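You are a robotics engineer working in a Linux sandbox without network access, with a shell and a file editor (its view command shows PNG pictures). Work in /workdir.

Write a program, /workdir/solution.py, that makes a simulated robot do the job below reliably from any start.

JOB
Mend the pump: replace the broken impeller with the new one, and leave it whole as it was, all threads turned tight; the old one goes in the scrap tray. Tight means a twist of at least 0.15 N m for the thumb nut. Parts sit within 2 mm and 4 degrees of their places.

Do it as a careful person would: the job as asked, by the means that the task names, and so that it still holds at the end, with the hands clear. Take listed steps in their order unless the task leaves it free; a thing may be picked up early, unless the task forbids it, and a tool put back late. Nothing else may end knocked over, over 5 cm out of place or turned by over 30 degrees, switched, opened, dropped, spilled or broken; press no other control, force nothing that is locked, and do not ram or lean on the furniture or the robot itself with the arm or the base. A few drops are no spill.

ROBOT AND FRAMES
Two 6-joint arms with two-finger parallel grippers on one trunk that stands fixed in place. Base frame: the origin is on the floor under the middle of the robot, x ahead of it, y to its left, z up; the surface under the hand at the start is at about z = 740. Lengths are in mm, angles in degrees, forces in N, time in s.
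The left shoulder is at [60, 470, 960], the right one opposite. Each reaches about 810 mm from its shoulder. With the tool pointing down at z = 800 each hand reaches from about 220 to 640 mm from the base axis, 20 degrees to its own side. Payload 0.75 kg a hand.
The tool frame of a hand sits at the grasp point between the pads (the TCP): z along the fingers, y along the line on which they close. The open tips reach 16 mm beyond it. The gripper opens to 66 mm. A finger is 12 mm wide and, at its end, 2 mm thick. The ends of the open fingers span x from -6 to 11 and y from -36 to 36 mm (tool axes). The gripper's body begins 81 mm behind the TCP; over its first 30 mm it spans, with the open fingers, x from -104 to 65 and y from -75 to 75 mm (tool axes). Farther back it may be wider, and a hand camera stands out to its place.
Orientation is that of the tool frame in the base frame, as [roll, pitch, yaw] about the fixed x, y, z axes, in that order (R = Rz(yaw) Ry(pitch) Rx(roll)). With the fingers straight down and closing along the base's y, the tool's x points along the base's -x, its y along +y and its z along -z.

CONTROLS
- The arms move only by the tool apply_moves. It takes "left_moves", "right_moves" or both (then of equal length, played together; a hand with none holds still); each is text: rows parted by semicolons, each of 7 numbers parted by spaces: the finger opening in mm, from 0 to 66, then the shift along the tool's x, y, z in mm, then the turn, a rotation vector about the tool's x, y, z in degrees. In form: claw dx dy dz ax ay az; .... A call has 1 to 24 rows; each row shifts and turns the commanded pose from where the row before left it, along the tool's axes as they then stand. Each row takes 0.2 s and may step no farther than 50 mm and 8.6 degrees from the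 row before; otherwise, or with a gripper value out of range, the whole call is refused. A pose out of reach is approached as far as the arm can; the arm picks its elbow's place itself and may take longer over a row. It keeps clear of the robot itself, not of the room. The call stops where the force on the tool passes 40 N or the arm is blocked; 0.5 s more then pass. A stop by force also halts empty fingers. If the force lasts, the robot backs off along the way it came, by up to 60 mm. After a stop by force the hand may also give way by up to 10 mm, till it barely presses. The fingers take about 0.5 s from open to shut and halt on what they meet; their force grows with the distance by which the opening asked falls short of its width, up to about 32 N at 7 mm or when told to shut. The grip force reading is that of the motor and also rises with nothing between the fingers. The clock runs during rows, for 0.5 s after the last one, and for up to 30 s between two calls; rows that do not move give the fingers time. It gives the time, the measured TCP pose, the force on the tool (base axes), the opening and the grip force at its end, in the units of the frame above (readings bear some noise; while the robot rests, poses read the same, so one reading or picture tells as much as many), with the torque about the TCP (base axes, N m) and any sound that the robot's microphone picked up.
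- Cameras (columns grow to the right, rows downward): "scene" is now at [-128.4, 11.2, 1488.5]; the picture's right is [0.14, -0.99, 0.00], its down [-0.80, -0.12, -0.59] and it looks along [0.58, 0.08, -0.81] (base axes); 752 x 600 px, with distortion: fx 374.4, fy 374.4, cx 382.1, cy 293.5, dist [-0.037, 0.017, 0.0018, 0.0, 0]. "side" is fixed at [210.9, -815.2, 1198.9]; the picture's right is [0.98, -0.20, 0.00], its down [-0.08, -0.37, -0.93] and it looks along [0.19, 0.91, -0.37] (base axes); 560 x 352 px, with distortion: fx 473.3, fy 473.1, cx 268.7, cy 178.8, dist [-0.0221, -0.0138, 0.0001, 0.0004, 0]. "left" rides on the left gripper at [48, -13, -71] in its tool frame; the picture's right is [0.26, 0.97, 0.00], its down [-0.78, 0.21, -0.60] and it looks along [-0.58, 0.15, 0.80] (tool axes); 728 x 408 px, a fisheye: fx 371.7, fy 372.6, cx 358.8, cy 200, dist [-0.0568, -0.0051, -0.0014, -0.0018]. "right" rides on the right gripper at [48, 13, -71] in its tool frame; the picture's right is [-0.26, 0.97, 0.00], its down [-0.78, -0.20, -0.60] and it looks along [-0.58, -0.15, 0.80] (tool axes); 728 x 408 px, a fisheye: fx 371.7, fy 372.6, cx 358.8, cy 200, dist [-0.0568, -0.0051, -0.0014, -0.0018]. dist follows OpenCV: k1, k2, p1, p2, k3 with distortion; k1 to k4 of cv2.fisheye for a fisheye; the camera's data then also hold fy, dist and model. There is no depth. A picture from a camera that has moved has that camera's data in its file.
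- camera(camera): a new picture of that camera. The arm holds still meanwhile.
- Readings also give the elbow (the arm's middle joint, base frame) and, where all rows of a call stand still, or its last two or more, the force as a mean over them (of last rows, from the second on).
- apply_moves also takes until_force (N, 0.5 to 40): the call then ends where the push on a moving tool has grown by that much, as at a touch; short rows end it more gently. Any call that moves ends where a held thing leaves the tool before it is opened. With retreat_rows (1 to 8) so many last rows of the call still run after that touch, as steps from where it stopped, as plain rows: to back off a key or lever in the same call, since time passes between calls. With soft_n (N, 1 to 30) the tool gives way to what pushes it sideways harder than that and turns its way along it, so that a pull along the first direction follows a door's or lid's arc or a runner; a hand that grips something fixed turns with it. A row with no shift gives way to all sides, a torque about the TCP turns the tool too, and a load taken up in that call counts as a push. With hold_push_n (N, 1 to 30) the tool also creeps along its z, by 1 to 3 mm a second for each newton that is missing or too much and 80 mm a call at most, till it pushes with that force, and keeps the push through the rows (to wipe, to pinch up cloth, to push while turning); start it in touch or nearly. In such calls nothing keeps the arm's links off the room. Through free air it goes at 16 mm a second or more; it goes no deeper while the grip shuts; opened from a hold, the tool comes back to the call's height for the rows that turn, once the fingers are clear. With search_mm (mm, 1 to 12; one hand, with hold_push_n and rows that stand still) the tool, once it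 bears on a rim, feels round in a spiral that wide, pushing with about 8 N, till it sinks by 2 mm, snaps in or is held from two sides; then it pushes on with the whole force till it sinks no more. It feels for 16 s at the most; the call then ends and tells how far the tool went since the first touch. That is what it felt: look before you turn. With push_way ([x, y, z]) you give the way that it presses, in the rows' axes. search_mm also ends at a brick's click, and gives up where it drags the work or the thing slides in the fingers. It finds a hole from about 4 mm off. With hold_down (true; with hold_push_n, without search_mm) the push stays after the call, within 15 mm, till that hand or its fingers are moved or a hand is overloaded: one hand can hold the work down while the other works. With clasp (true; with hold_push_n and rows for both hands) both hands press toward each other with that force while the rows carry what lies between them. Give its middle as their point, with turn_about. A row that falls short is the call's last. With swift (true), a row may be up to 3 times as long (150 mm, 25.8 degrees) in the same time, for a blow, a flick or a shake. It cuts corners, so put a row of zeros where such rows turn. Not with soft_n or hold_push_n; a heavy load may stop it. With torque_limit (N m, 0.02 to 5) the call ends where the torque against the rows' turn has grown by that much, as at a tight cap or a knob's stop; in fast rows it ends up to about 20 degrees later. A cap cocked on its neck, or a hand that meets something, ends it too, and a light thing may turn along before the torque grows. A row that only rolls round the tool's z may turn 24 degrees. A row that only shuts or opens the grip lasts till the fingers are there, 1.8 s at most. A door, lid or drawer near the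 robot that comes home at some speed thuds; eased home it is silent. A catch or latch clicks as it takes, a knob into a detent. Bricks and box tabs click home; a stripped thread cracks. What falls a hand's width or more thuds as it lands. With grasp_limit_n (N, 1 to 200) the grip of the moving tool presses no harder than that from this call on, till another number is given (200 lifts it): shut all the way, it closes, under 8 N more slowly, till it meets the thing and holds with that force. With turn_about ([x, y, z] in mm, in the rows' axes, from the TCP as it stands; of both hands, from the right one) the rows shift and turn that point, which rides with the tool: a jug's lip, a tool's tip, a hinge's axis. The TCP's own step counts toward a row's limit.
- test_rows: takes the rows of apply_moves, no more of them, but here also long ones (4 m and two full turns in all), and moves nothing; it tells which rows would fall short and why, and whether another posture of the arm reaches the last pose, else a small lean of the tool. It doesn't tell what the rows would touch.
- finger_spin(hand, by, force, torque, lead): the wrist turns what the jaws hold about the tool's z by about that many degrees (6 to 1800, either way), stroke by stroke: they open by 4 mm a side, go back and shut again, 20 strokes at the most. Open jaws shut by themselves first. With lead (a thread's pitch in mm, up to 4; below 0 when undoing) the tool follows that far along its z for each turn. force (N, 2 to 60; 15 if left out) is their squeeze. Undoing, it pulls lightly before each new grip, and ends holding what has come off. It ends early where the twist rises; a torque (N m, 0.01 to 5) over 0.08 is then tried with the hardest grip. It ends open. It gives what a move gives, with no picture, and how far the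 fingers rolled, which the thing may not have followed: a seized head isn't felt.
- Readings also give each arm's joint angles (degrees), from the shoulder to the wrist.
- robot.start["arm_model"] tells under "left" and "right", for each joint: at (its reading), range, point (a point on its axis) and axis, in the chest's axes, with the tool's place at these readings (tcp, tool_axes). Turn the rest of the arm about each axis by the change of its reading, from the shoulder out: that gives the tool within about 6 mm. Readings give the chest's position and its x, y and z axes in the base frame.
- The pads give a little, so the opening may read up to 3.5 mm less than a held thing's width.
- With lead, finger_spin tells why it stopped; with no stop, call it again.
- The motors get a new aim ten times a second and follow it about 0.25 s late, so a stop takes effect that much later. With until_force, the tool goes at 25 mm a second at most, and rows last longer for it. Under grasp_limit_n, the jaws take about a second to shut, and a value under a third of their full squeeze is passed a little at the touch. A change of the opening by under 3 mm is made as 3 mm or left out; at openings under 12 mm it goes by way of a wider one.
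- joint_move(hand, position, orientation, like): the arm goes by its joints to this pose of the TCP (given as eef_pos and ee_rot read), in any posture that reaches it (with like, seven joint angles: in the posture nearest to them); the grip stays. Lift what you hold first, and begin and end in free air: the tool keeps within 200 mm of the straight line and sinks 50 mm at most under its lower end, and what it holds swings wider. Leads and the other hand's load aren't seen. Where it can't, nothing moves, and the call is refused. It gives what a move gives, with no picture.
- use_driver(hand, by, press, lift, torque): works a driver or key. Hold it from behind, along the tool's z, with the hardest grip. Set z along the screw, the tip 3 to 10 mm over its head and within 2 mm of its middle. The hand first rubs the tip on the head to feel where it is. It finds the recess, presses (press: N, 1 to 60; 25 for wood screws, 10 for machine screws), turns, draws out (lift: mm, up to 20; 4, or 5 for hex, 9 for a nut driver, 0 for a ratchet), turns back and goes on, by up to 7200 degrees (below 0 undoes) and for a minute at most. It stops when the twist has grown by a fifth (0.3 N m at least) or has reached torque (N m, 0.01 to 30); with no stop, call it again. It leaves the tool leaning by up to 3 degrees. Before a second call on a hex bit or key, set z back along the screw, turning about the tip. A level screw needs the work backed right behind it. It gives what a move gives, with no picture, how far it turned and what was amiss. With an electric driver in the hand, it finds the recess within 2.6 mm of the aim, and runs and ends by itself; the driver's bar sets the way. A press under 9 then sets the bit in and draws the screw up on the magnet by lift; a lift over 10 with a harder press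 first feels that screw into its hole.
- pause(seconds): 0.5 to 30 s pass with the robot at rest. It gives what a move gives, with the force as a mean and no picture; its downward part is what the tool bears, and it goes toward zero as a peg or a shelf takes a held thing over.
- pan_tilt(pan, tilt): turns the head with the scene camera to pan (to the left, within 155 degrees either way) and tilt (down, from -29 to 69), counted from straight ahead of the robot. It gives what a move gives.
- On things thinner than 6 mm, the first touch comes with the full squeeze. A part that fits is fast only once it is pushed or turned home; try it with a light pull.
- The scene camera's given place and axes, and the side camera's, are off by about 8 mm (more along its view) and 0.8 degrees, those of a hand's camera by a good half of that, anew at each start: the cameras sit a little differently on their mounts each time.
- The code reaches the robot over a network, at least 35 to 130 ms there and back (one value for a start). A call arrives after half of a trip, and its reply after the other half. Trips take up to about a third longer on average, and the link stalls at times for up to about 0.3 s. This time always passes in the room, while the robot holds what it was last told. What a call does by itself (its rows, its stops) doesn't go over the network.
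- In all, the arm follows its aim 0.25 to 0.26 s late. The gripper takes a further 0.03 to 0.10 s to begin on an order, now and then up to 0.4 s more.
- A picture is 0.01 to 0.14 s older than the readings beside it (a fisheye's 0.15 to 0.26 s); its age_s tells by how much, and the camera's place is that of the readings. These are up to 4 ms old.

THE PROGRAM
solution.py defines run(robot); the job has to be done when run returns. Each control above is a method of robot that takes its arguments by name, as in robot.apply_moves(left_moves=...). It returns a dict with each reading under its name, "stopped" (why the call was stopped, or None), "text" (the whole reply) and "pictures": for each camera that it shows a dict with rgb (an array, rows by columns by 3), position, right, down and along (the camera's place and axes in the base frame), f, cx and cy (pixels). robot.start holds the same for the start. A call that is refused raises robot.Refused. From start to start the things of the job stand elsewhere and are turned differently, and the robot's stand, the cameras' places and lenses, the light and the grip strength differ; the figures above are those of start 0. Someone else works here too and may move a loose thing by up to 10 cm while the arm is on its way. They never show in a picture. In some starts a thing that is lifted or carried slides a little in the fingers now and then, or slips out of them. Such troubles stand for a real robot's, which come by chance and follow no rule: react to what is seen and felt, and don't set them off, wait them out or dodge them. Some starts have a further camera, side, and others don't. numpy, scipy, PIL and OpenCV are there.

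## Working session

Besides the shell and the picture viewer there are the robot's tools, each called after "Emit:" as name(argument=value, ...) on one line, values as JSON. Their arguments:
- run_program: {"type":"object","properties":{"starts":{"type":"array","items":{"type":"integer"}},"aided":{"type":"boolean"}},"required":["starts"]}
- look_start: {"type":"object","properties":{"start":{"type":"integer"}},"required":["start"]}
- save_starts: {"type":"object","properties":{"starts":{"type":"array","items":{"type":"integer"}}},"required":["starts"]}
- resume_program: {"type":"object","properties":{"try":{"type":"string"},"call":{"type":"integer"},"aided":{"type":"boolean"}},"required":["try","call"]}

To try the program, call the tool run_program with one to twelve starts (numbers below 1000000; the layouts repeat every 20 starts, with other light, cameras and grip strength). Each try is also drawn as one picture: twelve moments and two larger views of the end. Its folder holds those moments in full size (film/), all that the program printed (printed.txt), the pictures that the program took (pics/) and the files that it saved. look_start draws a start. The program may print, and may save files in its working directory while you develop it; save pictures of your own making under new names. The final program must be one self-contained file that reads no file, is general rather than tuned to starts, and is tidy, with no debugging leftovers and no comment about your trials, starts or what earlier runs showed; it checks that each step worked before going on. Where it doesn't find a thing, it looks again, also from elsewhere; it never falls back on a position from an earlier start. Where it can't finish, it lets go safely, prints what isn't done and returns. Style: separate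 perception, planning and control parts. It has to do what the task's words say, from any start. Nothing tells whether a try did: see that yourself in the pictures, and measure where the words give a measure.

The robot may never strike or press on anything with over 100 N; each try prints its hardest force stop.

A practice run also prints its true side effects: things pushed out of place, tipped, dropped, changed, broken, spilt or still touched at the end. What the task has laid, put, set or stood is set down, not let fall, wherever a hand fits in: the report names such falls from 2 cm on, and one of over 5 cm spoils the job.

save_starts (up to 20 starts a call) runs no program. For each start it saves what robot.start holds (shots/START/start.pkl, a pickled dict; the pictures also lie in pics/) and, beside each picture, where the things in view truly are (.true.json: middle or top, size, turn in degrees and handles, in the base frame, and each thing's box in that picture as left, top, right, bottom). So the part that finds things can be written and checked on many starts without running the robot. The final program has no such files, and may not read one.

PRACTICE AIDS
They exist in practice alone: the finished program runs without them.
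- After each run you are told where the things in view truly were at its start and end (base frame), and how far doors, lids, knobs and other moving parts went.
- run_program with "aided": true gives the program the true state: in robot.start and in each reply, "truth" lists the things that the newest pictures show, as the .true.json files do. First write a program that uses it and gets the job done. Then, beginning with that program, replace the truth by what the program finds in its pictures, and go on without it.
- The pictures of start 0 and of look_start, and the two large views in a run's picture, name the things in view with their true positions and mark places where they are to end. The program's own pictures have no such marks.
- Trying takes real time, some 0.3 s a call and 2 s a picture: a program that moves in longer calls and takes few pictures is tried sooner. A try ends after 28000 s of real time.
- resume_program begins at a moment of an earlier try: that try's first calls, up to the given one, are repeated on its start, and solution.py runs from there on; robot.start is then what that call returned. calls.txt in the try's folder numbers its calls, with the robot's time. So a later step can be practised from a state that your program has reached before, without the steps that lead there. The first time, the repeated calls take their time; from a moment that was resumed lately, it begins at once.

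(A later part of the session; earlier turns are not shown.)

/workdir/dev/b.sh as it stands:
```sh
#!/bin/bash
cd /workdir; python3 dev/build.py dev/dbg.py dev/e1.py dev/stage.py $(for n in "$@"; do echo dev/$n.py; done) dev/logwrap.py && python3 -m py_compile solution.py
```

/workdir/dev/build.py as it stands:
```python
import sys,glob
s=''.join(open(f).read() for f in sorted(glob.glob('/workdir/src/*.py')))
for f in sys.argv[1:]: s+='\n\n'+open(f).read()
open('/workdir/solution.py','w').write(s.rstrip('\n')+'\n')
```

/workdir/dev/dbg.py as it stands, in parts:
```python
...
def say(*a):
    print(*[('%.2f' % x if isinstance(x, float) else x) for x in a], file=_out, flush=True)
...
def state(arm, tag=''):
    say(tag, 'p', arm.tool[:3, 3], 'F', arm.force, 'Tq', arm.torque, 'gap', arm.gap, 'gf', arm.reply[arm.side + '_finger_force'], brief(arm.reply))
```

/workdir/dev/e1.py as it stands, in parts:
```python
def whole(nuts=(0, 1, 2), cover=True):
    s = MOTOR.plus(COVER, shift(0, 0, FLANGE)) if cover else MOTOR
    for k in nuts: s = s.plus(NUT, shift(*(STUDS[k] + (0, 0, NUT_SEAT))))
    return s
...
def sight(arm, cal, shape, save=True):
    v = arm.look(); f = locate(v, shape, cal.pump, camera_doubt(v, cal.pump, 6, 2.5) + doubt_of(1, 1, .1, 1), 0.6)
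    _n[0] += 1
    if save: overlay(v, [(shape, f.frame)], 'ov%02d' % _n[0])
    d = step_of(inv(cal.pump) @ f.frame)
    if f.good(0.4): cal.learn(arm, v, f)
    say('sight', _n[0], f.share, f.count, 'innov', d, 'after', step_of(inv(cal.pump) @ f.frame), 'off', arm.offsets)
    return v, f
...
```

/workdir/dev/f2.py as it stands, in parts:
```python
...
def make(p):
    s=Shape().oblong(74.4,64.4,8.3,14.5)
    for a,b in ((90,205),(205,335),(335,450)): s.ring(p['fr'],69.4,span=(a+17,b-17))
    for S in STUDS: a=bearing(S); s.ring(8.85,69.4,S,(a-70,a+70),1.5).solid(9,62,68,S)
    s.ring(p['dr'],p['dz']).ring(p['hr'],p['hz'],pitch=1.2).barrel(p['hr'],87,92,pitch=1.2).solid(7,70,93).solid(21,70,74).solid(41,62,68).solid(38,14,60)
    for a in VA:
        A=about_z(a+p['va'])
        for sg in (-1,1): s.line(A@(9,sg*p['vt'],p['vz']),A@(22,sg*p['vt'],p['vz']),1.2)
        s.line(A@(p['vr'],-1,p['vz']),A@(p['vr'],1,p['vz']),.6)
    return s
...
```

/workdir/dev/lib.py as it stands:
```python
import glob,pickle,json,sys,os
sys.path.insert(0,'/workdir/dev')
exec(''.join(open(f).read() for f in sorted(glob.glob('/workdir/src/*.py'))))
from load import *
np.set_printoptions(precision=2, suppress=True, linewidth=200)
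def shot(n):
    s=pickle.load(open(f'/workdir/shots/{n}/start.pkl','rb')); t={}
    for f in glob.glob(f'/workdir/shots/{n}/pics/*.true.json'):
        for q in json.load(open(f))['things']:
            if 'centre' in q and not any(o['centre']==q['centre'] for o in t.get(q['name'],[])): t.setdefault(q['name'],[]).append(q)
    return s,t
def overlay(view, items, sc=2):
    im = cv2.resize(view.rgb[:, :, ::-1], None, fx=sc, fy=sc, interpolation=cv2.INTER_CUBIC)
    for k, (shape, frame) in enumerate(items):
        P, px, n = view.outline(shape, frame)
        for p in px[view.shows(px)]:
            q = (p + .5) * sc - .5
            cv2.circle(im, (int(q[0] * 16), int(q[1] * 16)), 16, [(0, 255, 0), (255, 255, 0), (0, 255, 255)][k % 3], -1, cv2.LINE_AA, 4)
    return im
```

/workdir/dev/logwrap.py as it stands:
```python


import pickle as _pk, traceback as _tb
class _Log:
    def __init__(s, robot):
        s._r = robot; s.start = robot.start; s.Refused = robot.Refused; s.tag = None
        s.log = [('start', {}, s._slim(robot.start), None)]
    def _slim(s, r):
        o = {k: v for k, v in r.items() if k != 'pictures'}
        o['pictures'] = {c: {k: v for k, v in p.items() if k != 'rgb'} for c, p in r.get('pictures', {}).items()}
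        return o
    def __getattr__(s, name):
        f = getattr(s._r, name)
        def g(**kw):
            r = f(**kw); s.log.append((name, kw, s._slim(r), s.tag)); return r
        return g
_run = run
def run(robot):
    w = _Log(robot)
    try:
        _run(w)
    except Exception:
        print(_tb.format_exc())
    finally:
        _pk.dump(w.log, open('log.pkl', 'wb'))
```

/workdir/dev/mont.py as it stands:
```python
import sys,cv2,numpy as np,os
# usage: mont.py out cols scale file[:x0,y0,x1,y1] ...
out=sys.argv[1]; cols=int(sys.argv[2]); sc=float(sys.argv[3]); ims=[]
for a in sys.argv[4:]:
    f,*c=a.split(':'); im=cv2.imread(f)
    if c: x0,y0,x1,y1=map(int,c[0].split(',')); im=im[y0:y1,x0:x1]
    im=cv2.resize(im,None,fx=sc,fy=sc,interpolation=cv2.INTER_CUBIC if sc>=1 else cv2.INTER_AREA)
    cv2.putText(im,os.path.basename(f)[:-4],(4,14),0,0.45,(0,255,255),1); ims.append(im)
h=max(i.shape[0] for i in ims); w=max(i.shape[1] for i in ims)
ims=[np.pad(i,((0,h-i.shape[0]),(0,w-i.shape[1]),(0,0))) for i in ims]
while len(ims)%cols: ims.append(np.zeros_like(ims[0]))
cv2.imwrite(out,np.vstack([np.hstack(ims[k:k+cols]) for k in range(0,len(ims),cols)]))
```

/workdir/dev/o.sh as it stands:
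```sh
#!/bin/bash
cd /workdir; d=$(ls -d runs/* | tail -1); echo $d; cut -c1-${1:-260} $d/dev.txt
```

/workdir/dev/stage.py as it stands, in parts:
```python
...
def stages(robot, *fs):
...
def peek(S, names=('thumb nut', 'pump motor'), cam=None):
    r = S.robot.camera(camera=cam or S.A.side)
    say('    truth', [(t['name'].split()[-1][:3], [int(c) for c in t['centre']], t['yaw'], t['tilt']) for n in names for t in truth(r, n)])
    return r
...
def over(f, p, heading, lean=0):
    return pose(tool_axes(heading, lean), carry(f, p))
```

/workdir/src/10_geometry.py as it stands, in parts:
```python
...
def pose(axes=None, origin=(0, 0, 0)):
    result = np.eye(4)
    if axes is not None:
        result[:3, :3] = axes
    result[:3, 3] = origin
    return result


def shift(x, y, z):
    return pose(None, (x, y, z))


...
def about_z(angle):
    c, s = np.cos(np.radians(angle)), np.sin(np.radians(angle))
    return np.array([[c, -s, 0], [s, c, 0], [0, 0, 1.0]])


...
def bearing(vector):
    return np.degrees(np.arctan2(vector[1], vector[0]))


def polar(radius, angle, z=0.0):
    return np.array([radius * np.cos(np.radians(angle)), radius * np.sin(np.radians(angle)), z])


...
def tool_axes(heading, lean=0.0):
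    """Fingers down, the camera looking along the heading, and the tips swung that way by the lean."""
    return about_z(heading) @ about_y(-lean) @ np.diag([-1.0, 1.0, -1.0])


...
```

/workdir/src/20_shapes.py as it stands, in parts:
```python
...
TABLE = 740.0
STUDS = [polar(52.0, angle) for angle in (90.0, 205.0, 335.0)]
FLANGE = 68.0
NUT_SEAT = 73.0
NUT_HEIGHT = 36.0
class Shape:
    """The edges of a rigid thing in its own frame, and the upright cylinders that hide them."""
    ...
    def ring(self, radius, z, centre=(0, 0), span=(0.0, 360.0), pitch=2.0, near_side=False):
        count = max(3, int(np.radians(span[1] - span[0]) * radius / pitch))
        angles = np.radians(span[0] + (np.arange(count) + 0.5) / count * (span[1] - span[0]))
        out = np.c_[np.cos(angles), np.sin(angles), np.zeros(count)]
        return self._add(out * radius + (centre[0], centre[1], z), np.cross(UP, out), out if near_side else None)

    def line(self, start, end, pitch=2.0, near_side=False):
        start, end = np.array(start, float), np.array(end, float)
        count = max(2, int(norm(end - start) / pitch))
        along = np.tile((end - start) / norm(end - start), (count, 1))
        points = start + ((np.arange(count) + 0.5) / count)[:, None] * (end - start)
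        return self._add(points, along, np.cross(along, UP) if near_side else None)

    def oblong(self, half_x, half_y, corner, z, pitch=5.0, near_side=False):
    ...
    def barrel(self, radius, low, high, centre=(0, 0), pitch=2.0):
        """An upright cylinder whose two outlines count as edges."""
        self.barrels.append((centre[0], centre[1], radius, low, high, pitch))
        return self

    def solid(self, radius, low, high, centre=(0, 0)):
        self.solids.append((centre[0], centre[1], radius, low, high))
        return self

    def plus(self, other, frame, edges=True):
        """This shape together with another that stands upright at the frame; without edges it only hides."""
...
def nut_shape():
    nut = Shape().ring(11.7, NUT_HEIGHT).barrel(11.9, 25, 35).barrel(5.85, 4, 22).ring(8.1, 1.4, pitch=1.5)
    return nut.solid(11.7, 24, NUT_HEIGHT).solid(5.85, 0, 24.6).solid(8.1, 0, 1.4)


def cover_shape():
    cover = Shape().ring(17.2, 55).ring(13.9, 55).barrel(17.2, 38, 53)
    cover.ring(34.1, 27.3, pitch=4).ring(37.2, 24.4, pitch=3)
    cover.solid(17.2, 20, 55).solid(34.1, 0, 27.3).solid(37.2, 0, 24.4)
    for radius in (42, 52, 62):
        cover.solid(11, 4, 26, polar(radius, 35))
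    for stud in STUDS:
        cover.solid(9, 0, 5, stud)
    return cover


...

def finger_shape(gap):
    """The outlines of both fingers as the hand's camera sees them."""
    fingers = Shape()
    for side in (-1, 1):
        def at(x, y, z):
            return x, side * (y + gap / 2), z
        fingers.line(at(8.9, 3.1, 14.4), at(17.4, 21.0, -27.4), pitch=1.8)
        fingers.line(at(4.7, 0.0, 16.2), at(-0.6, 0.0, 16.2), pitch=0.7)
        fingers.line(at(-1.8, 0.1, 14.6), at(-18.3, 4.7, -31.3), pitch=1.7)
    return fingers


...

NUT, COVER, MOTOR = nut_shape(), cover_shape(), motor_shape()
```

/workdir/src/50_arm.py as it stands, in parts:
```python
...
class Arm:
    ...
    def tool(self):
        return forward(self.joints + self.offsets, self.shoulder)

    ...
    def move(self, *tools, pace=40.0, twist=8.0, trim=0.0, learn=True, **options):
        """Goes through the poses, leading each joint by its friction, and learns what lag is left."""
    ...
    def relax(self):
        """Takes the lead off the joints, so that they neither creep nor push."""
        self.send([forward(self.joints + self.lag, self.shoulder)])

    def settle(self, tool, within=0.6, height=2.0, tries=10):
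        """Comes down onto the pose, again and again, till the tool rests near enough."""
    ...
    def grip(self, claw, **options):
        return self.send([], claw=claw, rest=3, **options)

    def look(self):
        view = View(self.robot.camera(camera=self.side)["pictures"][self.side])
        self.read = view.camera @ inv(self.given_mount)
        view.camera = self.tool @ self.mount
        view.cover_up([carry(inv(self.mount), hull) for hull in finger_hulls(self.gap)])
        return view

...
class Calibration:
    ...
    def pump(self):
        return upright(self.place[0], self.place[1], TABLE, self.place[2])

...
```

View /workdir/view/a.png

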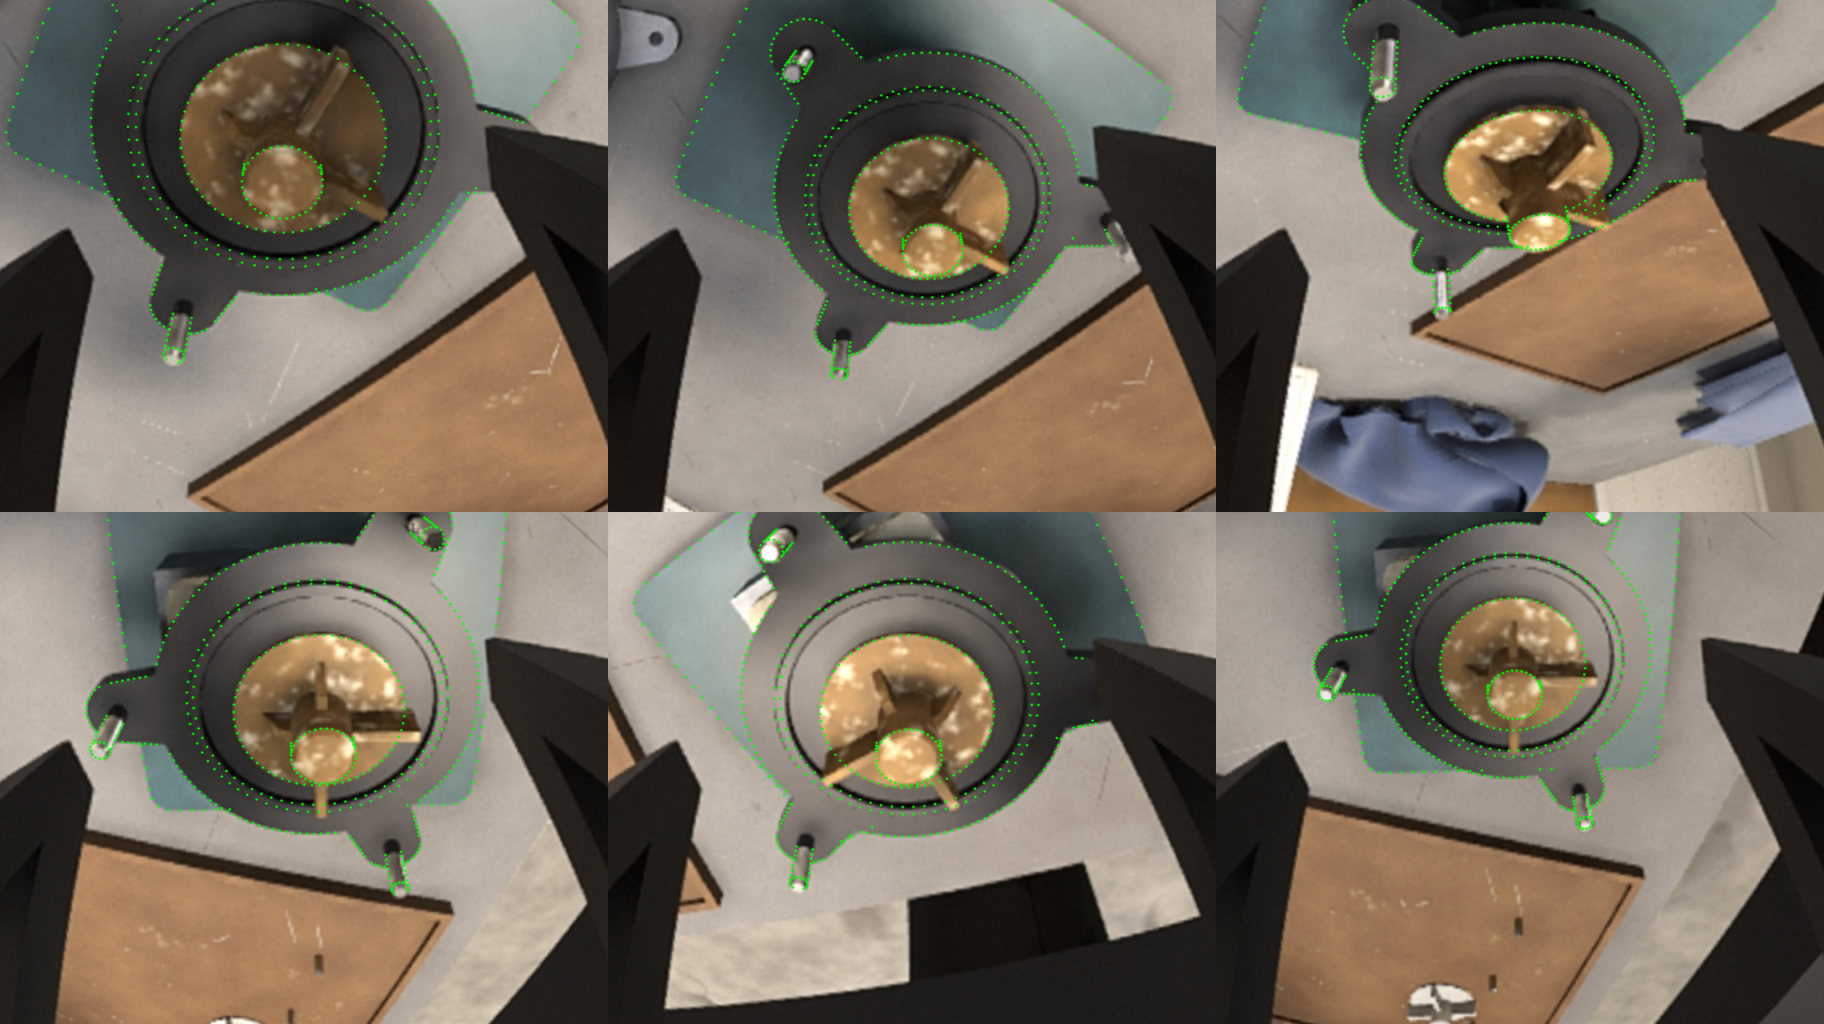

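View /workdir/view/b.png

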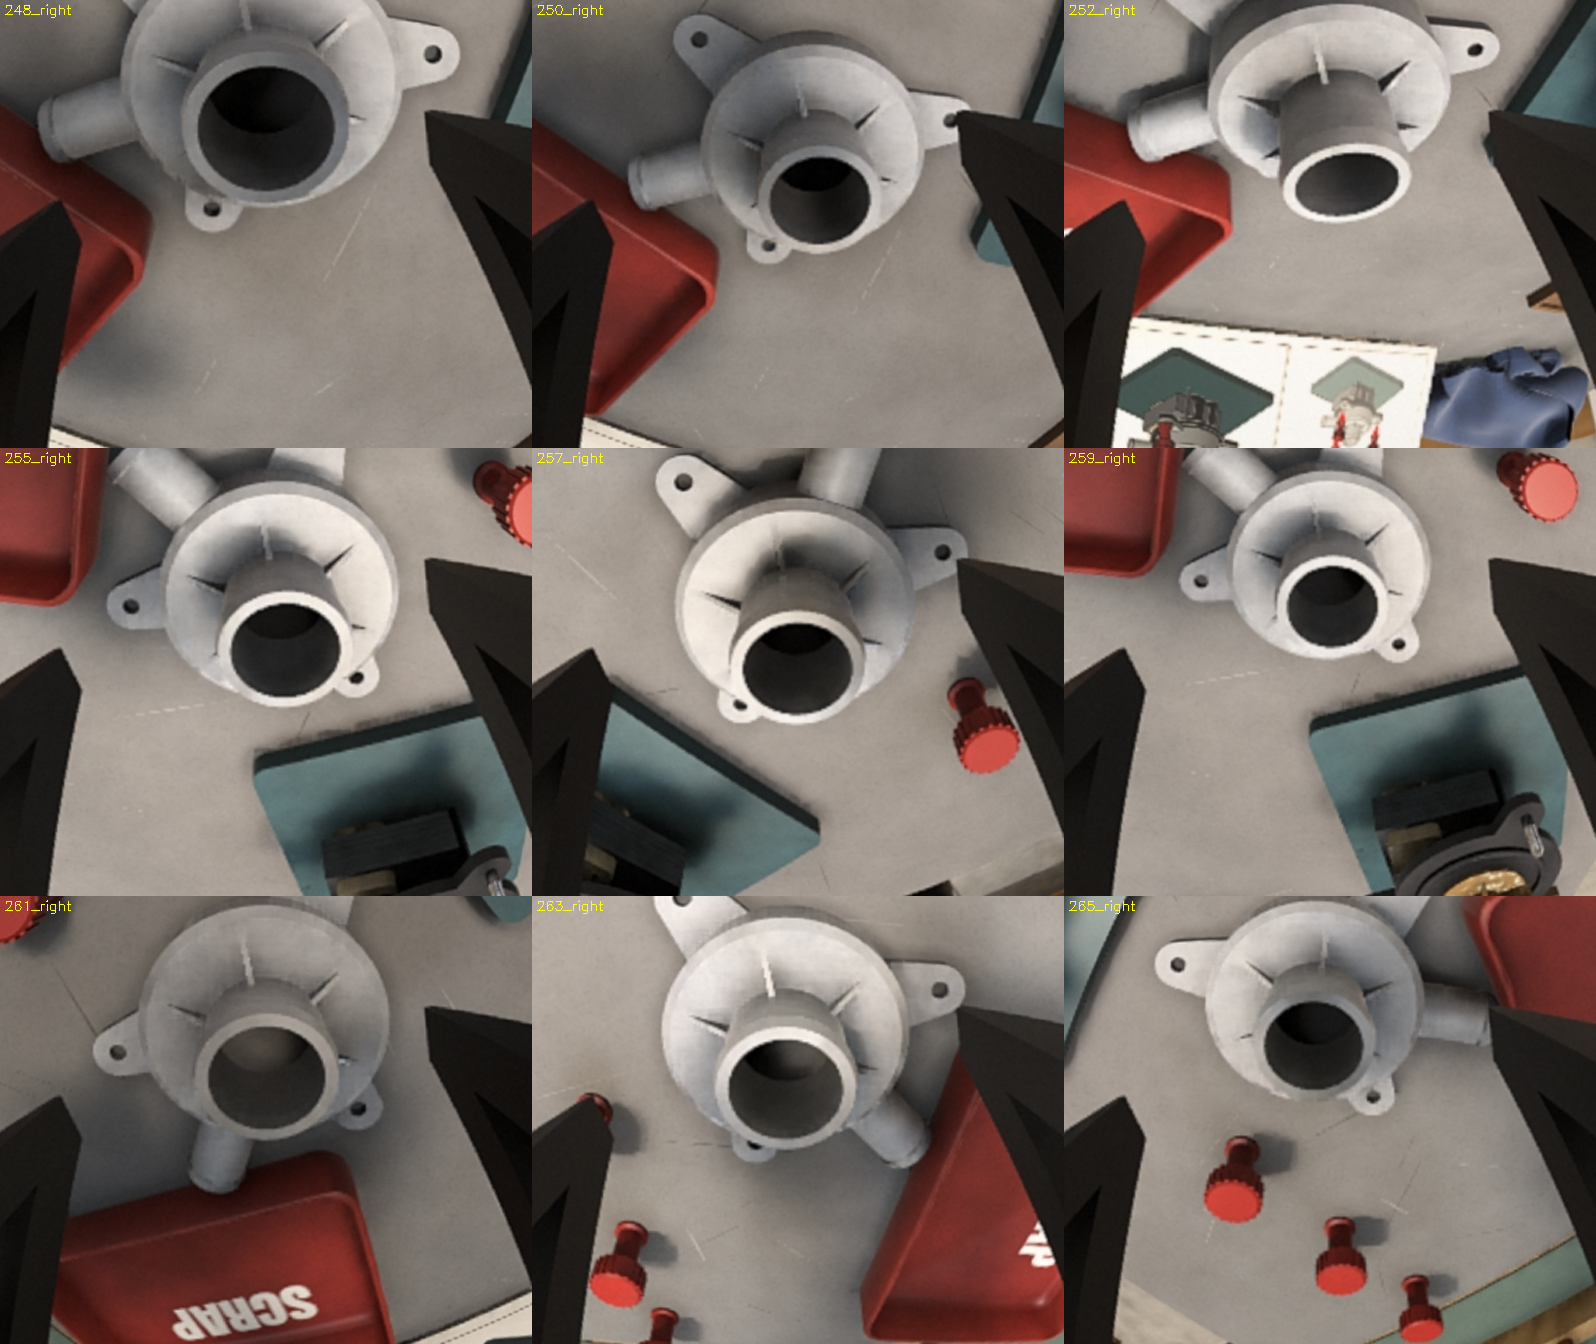

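```bash
cd /workdir && sed -i 's/(58,sg/(58.3,sg/; s/A@(22,sg/A@(21.9,sg/' dev/f2.py && python3 dev/f2.py | tail -1 && python3 dev/mont.py view/c.png 1 0.8 view/a.png view/b.png
```

```text
share 0.88 to=17.04(0.02) ti=13.87(0.01) tz=55.00(0.00) cr=34.03(0.02) cz=26.97(0.06) br=37.05(0.02) bz=23.94(0.05) er=9.04(0.02) ez=4.99(0.07) ea=11.26(0.17) hr=2.83(0.02) oa=33.54(0.06) oz=13.90(0.13) orad=11.44(0.05) ol=65.00(0.00) a0=90.00(0.00) a1=205.02(0.04) a2=335.02(0.04)
```

View /workdir/view/c.png

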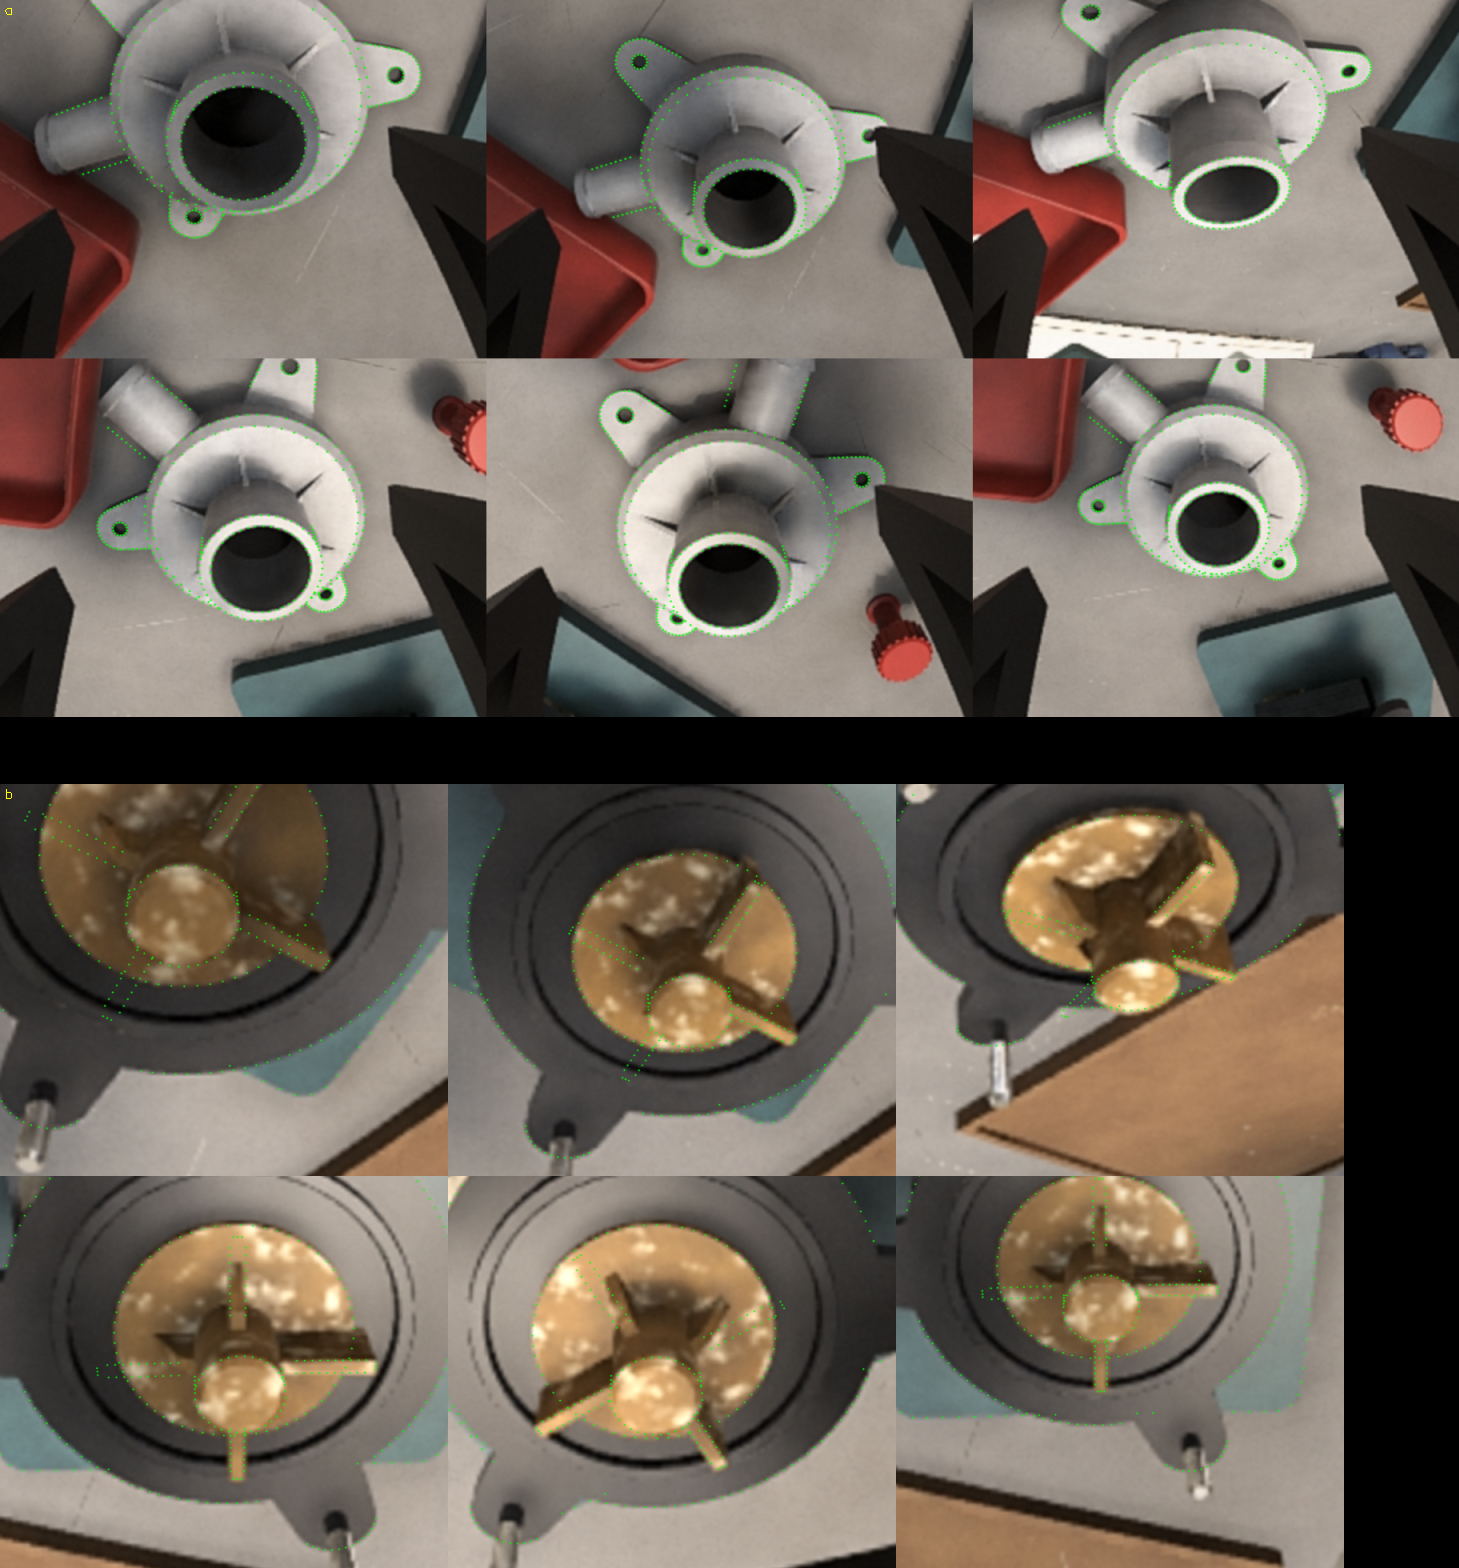

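```bash
cd /workdir && python3 - <<'EOF'
s=open('src/20_shapes.py').read()
a=s.index('def cover_shape'); b=s.index('def finger_shape')
s=s[:a]+'''def ear(shape, stud, radius, z, taper, length):
    """Adds the outline of a lug round a stud."""
    angle = bearing(stud)
    shape.ring(radius, z, stud, (angle - 75, angle + 75), 1.5).solid(radius - 0.4, z - 5, z - 0.5, stud)
    for side in (-1, 1):
        start = stud + polar(radius, angle + side * (90 - taper), z)
        shape.line(start, start + polar(length, angle + side * (180 - taper)), 1.5)


def cover_shape():
    cover = Shape().ring(17.05, 55).ring(13.9, 55).barrel(17.05, 38, 53).ring(34, 27, pitch=4).ring(37.05, 24, pitch=3)
    cover.solid(17, 20, 55).solid(34, 0, 27).solid(37, 0, 24)
    for radius in (42, 52, 60):
        cover.solid(10.5, 4, 24, polar(radius, 34))
    for stud in STUDS:
        ear(cover, stud, 9.05, 5.0, 11.3, 13)
        cover.ring(2.85, 5.0, stud, pitch=1.2)
    return cover


def base_shape():
    base = Shape().oblong(74.4, 64.4, 8.3, 14.5).oblong(75.2, 65.1, 8.3, 7.5, near_side=True)
    return base.solid(41.5, 62, FLANGE + 1).solid(38, 14, 62)


def motor_shape():
    motor = base_shape()
    for first, last in ((90, 205), (205, 335), (335, 450)):
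        motor.ring(41.8, 69.3, span=(first + 17, last - 17))
    for stud in STUDS:
        ear(motor, stud, 8.85, 69.3, 6.8, 11)
        motor.barrel(2.4, 72, 86, stud).solid(2.4, FLANGE, 88, stud)
    return motor


def impeller_shape(vanes):
    impeller = Shape().ring(21, 3.4).ring(7.05, 22.2, pitch=1.2).barrel(7.05, 15, 21, pitch=1.2)
    for angle in vanes:
        axes = about_z(angle)
        for side in (-1.2, 1.2):
            impeller.line(axes @ (9, side, 14), axes @ (22, side, 14), 1.5)
    return impeller.solid(7, 0, 22).solid(21, 0, 3)


'''+s[b:]
s=s.replace("NUT, COVER, MOTOR = nut_shape(), cover_shape(), motor_shape()","NUT, COVER, BASE, MOTOR = nut_shape(), cover_shape(), base_shape(), motor_shape()\nOLD_IMPELLER, NEW_IMPELLER = impeller_shape(()), impeller_shape((0, 90, 180, 270))")
s=s.replace("NUT_SEAT = 73.0","IMPELLER_SEAT = 71.0\nNUT_SEAT = 73.0")
open('src/20_shapes.py','w').write(s)
s=open('dev/e1.py').read()
s=s.replace("s = MOTOR.plus(COVER, shift(0, 0, FLANGE)) if cover else MOTOR","s = BASE.plus(COVER, shift(0, 0, FLANGE)) if cover else MOTOR")
open('dev/e1.py','w').write(s)
EOF
cat > dev/e9.py <<'EOF'
def s_old(S):
    A = S.A = S.R; cal = S.cal; names = ('pump motor', 'broken impeller'); h = bearing(cal.pump[:3, 3] - A.shoulder)
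    sh = MOTOR.plus(OLD_IMPELLER, shift(0, 0, IMPELLER_SEAT))
    A.move(over(cal.pump, (0, 0, 135), h), claw=30, rest=2); v, f = sight(A, cal, sh, False)
    say('settle', A.settle(over(f.frame, (0, 0, 102), h))); A.relax(); A.grip(0, grasp_limit_n=200); state(A, 'grip'); up = A.tool; peek(S, names)
    for dz in (3, 6, 9, 12, 15, 18, 22, 26, 32):
        A.move(shift(0, 0, dz) @ up, pace=2, rest=2, learn=False); state(A, 'lift %d' % dz); peek(S, names)
    A.move(shift(0, 0, 60) @ up, pace=15, rest=2); state(A, 'up'); peek(S, names)
    for dy, back, z, lean in ((0, 30, 0, 0), (60, 30, 0, 0), (-60, 30, 0, 0), (0, 50, 0, 25)):
        A.move(pose(tool_axes(h + dy, lean), (*(cal.pump[:3, 3] - polar(back, h + dy))[:2], 875 + z)), rest=2); A.look()
    del S.A
def run(robot): stages(robot, s_setup, s_nut2, s_nut01, s_cover, s_views, s_old)
EOF
dev/b.sh e5 e6 e8 e9
```

```text
(no output)
```

Emit:
resume_program(try="017_start0", call=267, aided=true)

```text
refused: call: 1 to 227 in that try
```

Emit:
resume_program(try="017_start0", call=227, aided=true)

```text
start 0: the program ran to its end; ended at 472 s after 40 calls; force stops 0; side effects: impeller worn is still touched; picture: runs/018_start0/film.png
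truly, at the start (base frame, mm): pump motor middle [335.0, 4.0, 784.0], turned -74.0 degrees; pump cover middle [347.0, 5.0, 835.0], turned -74.0 degrees; new impeller middle [309.0, 265.0, 757.0], turned 24.0 degrees; thumb nut middle [385.0, 18.0, 831.0], turned -74.0 degrees; thumb nut middle [301.0, 43.0, 831.0], turned -74.0 degrees; thumb nut middle [327.0, -47.0, 831.0], turned -74.0 degrees; broken impeller middle [334.0, 5.0, 822.0], turned -74.0 degrees; scrap tray top [509.0, -221.0, 744.0], turned 78.0 degrees; brown parts board middle [379.0, 228.0, 749.0], turned -91.0 degrees; scrap tray middle [509.0, -221.0, 755.0], turned -102.0 degrees; folded work shorts middle [412.0, 537.0, 764.0], turned -89.0 degrees; folded work shorts middle [402.0, 532.0, 748.0], turned -91.0 degrees; blue work shorts middle [714.0, 286.0, 774.0], its own corners (two of the hem, then the upper outer ends) [[668.0, 296.0, 741.0], [677.0, 167.0, 741.0], [781.0, 168.0, 745.0], [807.0, 316.0, 742.0]], the middle of its top edge [734.0, 211.0, 741.0], 18% lying open; black plug middle [310.0, -418.0, 770.0], turned -90.0 degrees; green plug middle [348.0, -418.0, 770.0], turned -90.0 degrees
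truly, at the end (base frame, mm): pump motor middle [335.0, 4.0, 784.0], turned -74.0 degrees; pump cover middle [414.0, -135.0, 768.0], turned -78.0 degrees; new impeller middle [309.0, 265.0, 757.0], turned 24.0 degrees; thumb nut middle [332.0, -238.0, 758.0], turned -19.0 degrees; thumb nut middle [334.0, -303.0, 758.0], turned -142.0 degrees; thumb nut middle [330.0, -171.0, 758.0], turned -53.0 degrees; broken impeller middle [315.0, -27.0, 853.0], turned -71.0 degrees; scrap tray top [510.0, -222.0, 744.0], turned 78.0 degrees; brown parts board middle [379.0, 228.0, 749.0], turned -91.0 degrees; scrap tray middle [510.0, -222.0, 755.0], turned -102.0 degrees; folded work shorts middle [412.0, 537.0, 764.0], turned -89.0 degrees; folded work shorts middle [402.0, 532.0, 748.0], turned -91.0 degrees; black plug middle [310.0, -418.0, 770.0], turned -90.0 degrees; green plug middle [348.0, -418.0, 770.0], turned -90.0 degrees; brown plug middle [386.0, -418.0, 770.0], turned -90.0 degrees; blue plug middle [424.0, -418.0, 770.0], turned -90.0 degrees
```

```bash
cd /workdir && dev/o.sh
```

```text
runs/018_start0
== s_old
sight 1 0.91 273 innov [ 0.07 -0.19 -0.28  0.19  0.11  0.12] after [ 0.02 -0.06 -0.21  0.17  0.11  0.09] off [-0.17 -0.68  0.77  1.83 -1.48 -0.85]
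settle [ 0.13 -0.4  -0.2   2.  ]
grip p [333.84   6.9  843.08] F [-4.1 -5.7  0.5] Tq [-0.06 -0.14 -0.03] gap 12.30 gf 31.30 time: 440.9
    truth [('mot', [335, 4, 784], -74.0, 0), ('imp', [333, 5, 822], -74.0, 0)]
lift 3 p [334.02   6.91 846.84] F [-3.7 -6.8 -2.9] Tq [ 0.05 -0.11 -0.04] gap 12.30 gf 32.00 time: 442.3; heard: pop
    truth [('mot', [335, 4, 784], -74.0, 0), ('imp', [333, 5, 826], -74.0, 0)]
lift 6 p [334.12   6.61 847.14] F [-1.2 -2.6 -2.5] Tq [0.09 0.04 0.04] gap 12.30 gf 32.00 time: 443.8
    truth [('mot', [335, 4, 784], -74.0, 0), ('imp', [334, 4, 826], -74.0, 0)]
lift 9 p [333.5    6.71 847.92] F [-0.2  0.  -4.9] Tq [ 0.2  -0.05  0.03] gap 12.30 gf 31.60 time: 445.5
    truth [('mot', [335, 4, 784], -74.0, 0), ('imp', [333, 4, 827], -74.0, 0)]
lift 12 p [333.8    6.52 849.61] F [ 0.   0.1 -5.7] Tq [ 0.14 -0.12 -0.05] gap 12.30 gf 32.00 time: 447.4
    truth [('mot', [335, 4, 784], -74.0, 0), ('imp', [333, 4, 829], -74.0, 0)]
lift 15 p [333.6    6.72 850.61] F [ 1.7  3.5 -6.1] Tq [ 0.24 -0.15 -0.01] gap 12.30 gf 31.80 time: 449.4
    truth [('mot', [335, 4, 784], -74.0, 0), ('imp', [333, 4, 830], -74.0, 0)]
lift 18 p [333.07   5.33 855.76] F [ 0.2  1.  -3.7] Tq [ 0.1  -0.03 -0.07] gap 12.30 gf 32.40 time: 451.7
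    truth [('mot', [335, 4, 784], -74.0, 0), ('imp', [333, 3, 835], -74.0, 1)]
lift 22 p [333.16   5.63 858.96] F [ 0.  -0.3 -4.1] Tq [ 0.09  0.01 -0.07] gap 12.30 gf 31.80 time: 453.8
    truth [('mot', [335, 4, 784], -74.0, 0), ('imp', [333, 3, 838], -74.0, 1)]
lift 26 p [333.25   5.62 864.06] F [ 1.1  3.1 -3.9] Tq [ 0.05 -0.04  0.02] gap 12.30 gf 32.30 time: 456.1
    truth [('mot', [335, 4, 784], -74.0, 0), ('imp', [333, 3, 843], -74.0, 1)]
lift 32 p [333.44   6.12 871.06] F [-1.3 -0.2 -4.4] Tq [ 0.03 -0.09 -0.05] gap 12.30 gf 32.50 time: 458.4
    truth [('mot', [335, 4, 784], -74.0, 0), ('imp', [333, 4, 850], -74.0, 1)]
up p [332.37   5.12 899.  ] F [-0.3 -0.3 -4.5] Tq [0.09 0.01 0.07] gap 12.30 gf 32.20 time: 460.0
    truth [('mot', [335, 4, 784], -74.0, 0), ('imp', [332, 3, 878], -74.0, 1)]
CHECKPOINT s_old calls 209 time 472.40
```

```bash
cd /workdir && P=runs/018_start0/pics; ls $P | grep png | tail -7; python3 dev/mont.py view/a.png 3 1.5 $(for n in $(ls $P | grep right.png | tail -6); do echo $P/$n:200,0,560,300; done)
```

```text
296_right.png
298_right.png
300_right.png
302_right.png
305_right.png
307_right.png
309_right.png
```

View /workdir/view/a.png

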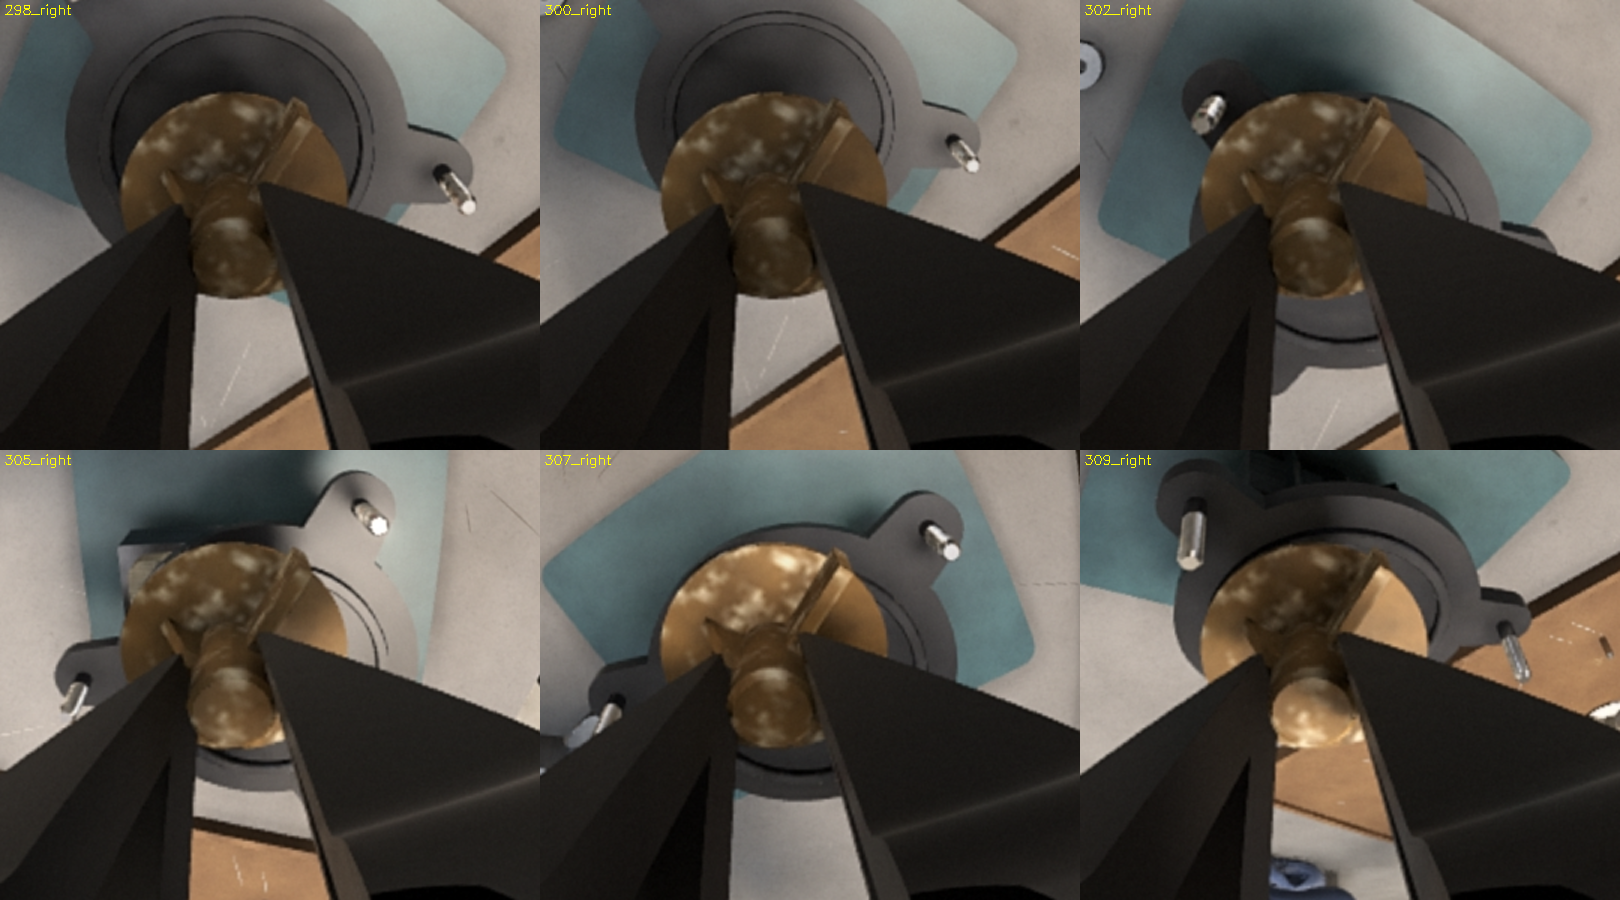

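```bash
cd /workdir && cat > dev/e10.py <<'EOF'
def s_scrap(S):
    A = S.A = S.R; cal = S.cal; names = ('scrap tray', 'broken impeller'); say('lag', A.lag); A.lag = np.array([0.0, -0.5, 0.0, 0.0, 0.0, 0.0])
    A.move(pose(A.tool[:3, :3], (*A.tool[:2, 3], 900)))
    p = np.array([505, -222, 744.]); h = bearing(p - A.shoulder)
    A.move(pose(tool_axes(h), (*p[:2], 900)), rest=2); A.look()
    A.move(pose(tool_axes(h), (*p[:2], 790)), pace=20, rest=2); peek(S, names)
    A.move(pose(tool_axes(h), (*p[:2], 744 + 32 - 2)), pace=4, rest=2); state(A, 'down'); peek(S, names); A.relax(); A.grip(30); A.move(shift(0, 0, 110) @ A.tool, pace=20); peek(S, names)
    p = cal.pump[:3, 3]; h = bearing(p - A.shoulder)
    A.move(pose(tool_axes(h), (*p[:2], 900)), claw=66)
    for dy, back, z, lean in ((0, 0, -15, 0), (0, 30, -10, 25), (90, 10, -10, 0), (-90, 10, -10, 0), (-170, 10, -10, 0)):
        A.move(pose(tool_axes(h + dy, lean), (*(p - polar(back, h + dy))[:2], 865 + z)), rest=2); A.look()
    A.move(pose(tool_axes(h - 60), (*p[:2], 920)), pose(tool_axes(20), (350, -330, 1000)))
    del S.A
def s_see_new(S):
    A = S.A = S.L; cal = S.cal; p = cal.pump[:3, 3]; az = bearing(p - A.shoulder)
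    for back, z, dy in ((60, 950, 0), (50, 900, 50), (50, 900, -50)):
        A.move(pose(tool_axes(az + dy), p - polar(back, az + dy) + (0, 0, z - TABLE)), rest=2); sight(A, cal, MOTOR, False)
    p = np.array([309, 265, 746.]); h = bearing(p - A.shoulder)
    A.move(pose(tool_axes(h), (*p[:2], 900)), rest=2); A.look()
    for dy, back, z, lean in ((0, 0, 0, 0), (0, 30, 0, 25), (90, 10, 0, 0), (-90, 10, 0, 0), (-160, 10, 0, 0), (0, 0, 20, 0)):
        A.move(pose(tool_axes(h + dy, lean), (*(p - polar(back, h + dy))[:2], 800 + z)), rest=2); A.look()
    del S.A
def run(robot): stages(robot, s_old, s_scrap, s_see_new)
EOF
dev/b.sh e5 e6 e8 e9 e10; tail -1 runs/018_start0/calls.txt
```

```text
267 472.4 s pause
```

Emit:
resume_program(try="018_start0", call=267, aided=true)

```text
start 0: the program ran to its end; ended at 538 s after 48 calls; force stops 0; side effects: none; picture: runs/019_start0/film.png
truly, at the start (base frame, mm): pump motor middle [335.0, 4.0, 784.0], turned -74.0 degrees; pump cover middle [347.0, 5.0, 835.0], turned -74.0 degrees; new impeller middle [309.0, 265.0, 757.0], turned 24.0 degrees; thumb nut middle [385.0, 18.0, 831.0], turned -74.0 degrees; thumb nut middle [301.0, 43.0, 831.0], turned -74.0 degrees; thumb nut middle [327.0, -47.0, 831.0], turned -74.0 degrees; broken impeller middle [334.0, 5.0, 822.0], turned -74.0 degrees; scrap tray top [509.0, -221.0, 744.0], turned 78.0 degrees; brown parts board middle [379.0, 228.0, 749.0], turned -91.0 degrees; scrap tray middle [509.0, -221.0, 755.0], turned -102.0 degrees; folded work shorts middle [412.0, 537.0, 764.0], turned -89.0 degrees; folded work shorts middle [402.0, 532.0, 748.0], turned -91.0 degrees; blue work shorts middle [714.0, 286.0, 774.0], its own corners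 (two of the hem, then the upper outer ends) [[668.0, 296.0, 741.0], [677.0, 167.0, 741.0], [781.0, 168.0, 745.0], [807.0, 316.0, 742.0]], the middle of its top edge [734.0, 211.0, 741.0], 18% lying open; black plug middle [310.0, -418.0, 770.0], turned -90.0 degrees; green plug middle [348.0, -418.0, 770.0], turned -90.0 degrees
truly, at the end (base frame, mm): pump motor middle [335.0, 4.0, 784.0], turned -74.0 degrees; pump cover middle [414.0, -135.0, 768.0], turned -78.0 degrees; new impeller middle [309.0, 265.0, 757.0], turned 24.0 degrees; thumb nut middle [332.0, -238.0, 758.0], turned -19.0 degrees; thumb nut middle [334.0, -303.0, 758.0], turned -142.0 degrees; thumb nut middle [330.0, -171.0, 758.0], turned -53.0 degrees; broken impeller middle [506.0, -220.0, 755.0], turned -106.0 degrees; scrap tray top [510.0, -222.0, 744.0], turned 78.0 degrees; brown parts board middle [379.0, 228.0, 749.0], turned -91.0 degrees; green plug middle [348.0, -418.0, 770.0], turned -90.0 degrees; black plug middle [310.0, -418.0, 770.0], turned -90.0 degrees; brown plug middle [386.0, -418.0, 770.0], turned -90.0 degrees; blue plug middle [424.0, -418.0, 770.0], turned -90.0 degrees; folded work shorts middle [412.0, 537.0, 764.0], turned -89.0 degrees; folded work shorts middle [402.0, 532.0, 748.0], turned -91.0 degrees; scrap tray middle [510.0, -222.0, 755.0], turned -102.0 degrees
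```

```bash
cd /workdir && dev/o.sh; P=$(ls -d runs/* | tail -1)/pics; ls $P | grep png | tr '\n' ' '
```

```text
runs/019_start0
== s_scrap
lag [ 0.08 -1.13 -1.51 -0.31  2.05 -0.2 ]
    truth [('tra', [510, -222, 755], -102.0, 0), ('imp', [505, -222, 764], -106.0, 1)]
down p [ 506.92 -218.72  776.6 ] F [ 0.6  0.3 12.4] Tq [-0.08  0.22 -0.07] gap 12.30 gf 31.90 time: 479.7
    truth [('tra', [510, -222, 755], -102.0, 0), ('imp', [505, -221, 755], -106.0, 0)]
    truth [('tra', [510, -222, 755], -102.0, 0), ('imp', [506, -220, 755], -106.0, 0)]
CHECKPOINT s_scrap calls 234 time 510.00
== s_see_new
sight 1 0.89 302 innov [-1.56  7.95 -1.35  0.94  0.49  0.57] after [-0.03  0.04  0.    0.03  0.05  0.02] off [ 0.06 -1.19  1.57 -1.01 -1.58  0.89]
sight 2 0.92 262 innov [-0.1  -0.39  0.97  0.13 -0.01  0.06] after [-0.06 -0.13  0.4   0.04 -0.01  0.03] off [ 0.17 -1.09  1.49 -1.1  -1.59  1.13]
sight 3 0.94 272 innov [-0.71  0.45 -0.06  0.2   0.23 -0.  ] after [-0.42  0.32  0.04  0.13  0.17  0.  ] off [ 0.19 -1.14  1.57 -1.18 -1.66  1.11]
CHECKPOINT s_see_new calls 257 time 538.00
315_right.png 317_right.png 319_right.png 323_right.png 326_right.png 328_right.png 330_right.png 333_right.png 336_right.png 340_left.png 342_left.png 344_left.png 346_left.png 348_left.png 350_left.png 352_left.png 356_left.png 358_left.png 361_left.png 
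```

```bash
cd /workdir && P=runs/019_start0/pics; python3 dev/mont.py view/a.png 4 2.0 $(for n in 326 328 330 333; do echo $P/${n}_right.png:260,40,460,240; done) $(for n in 348 350 352 356 358 361 346; do echo $P/${n}_left.png:260,40,460,240; done)
```

```text
(no output)
```

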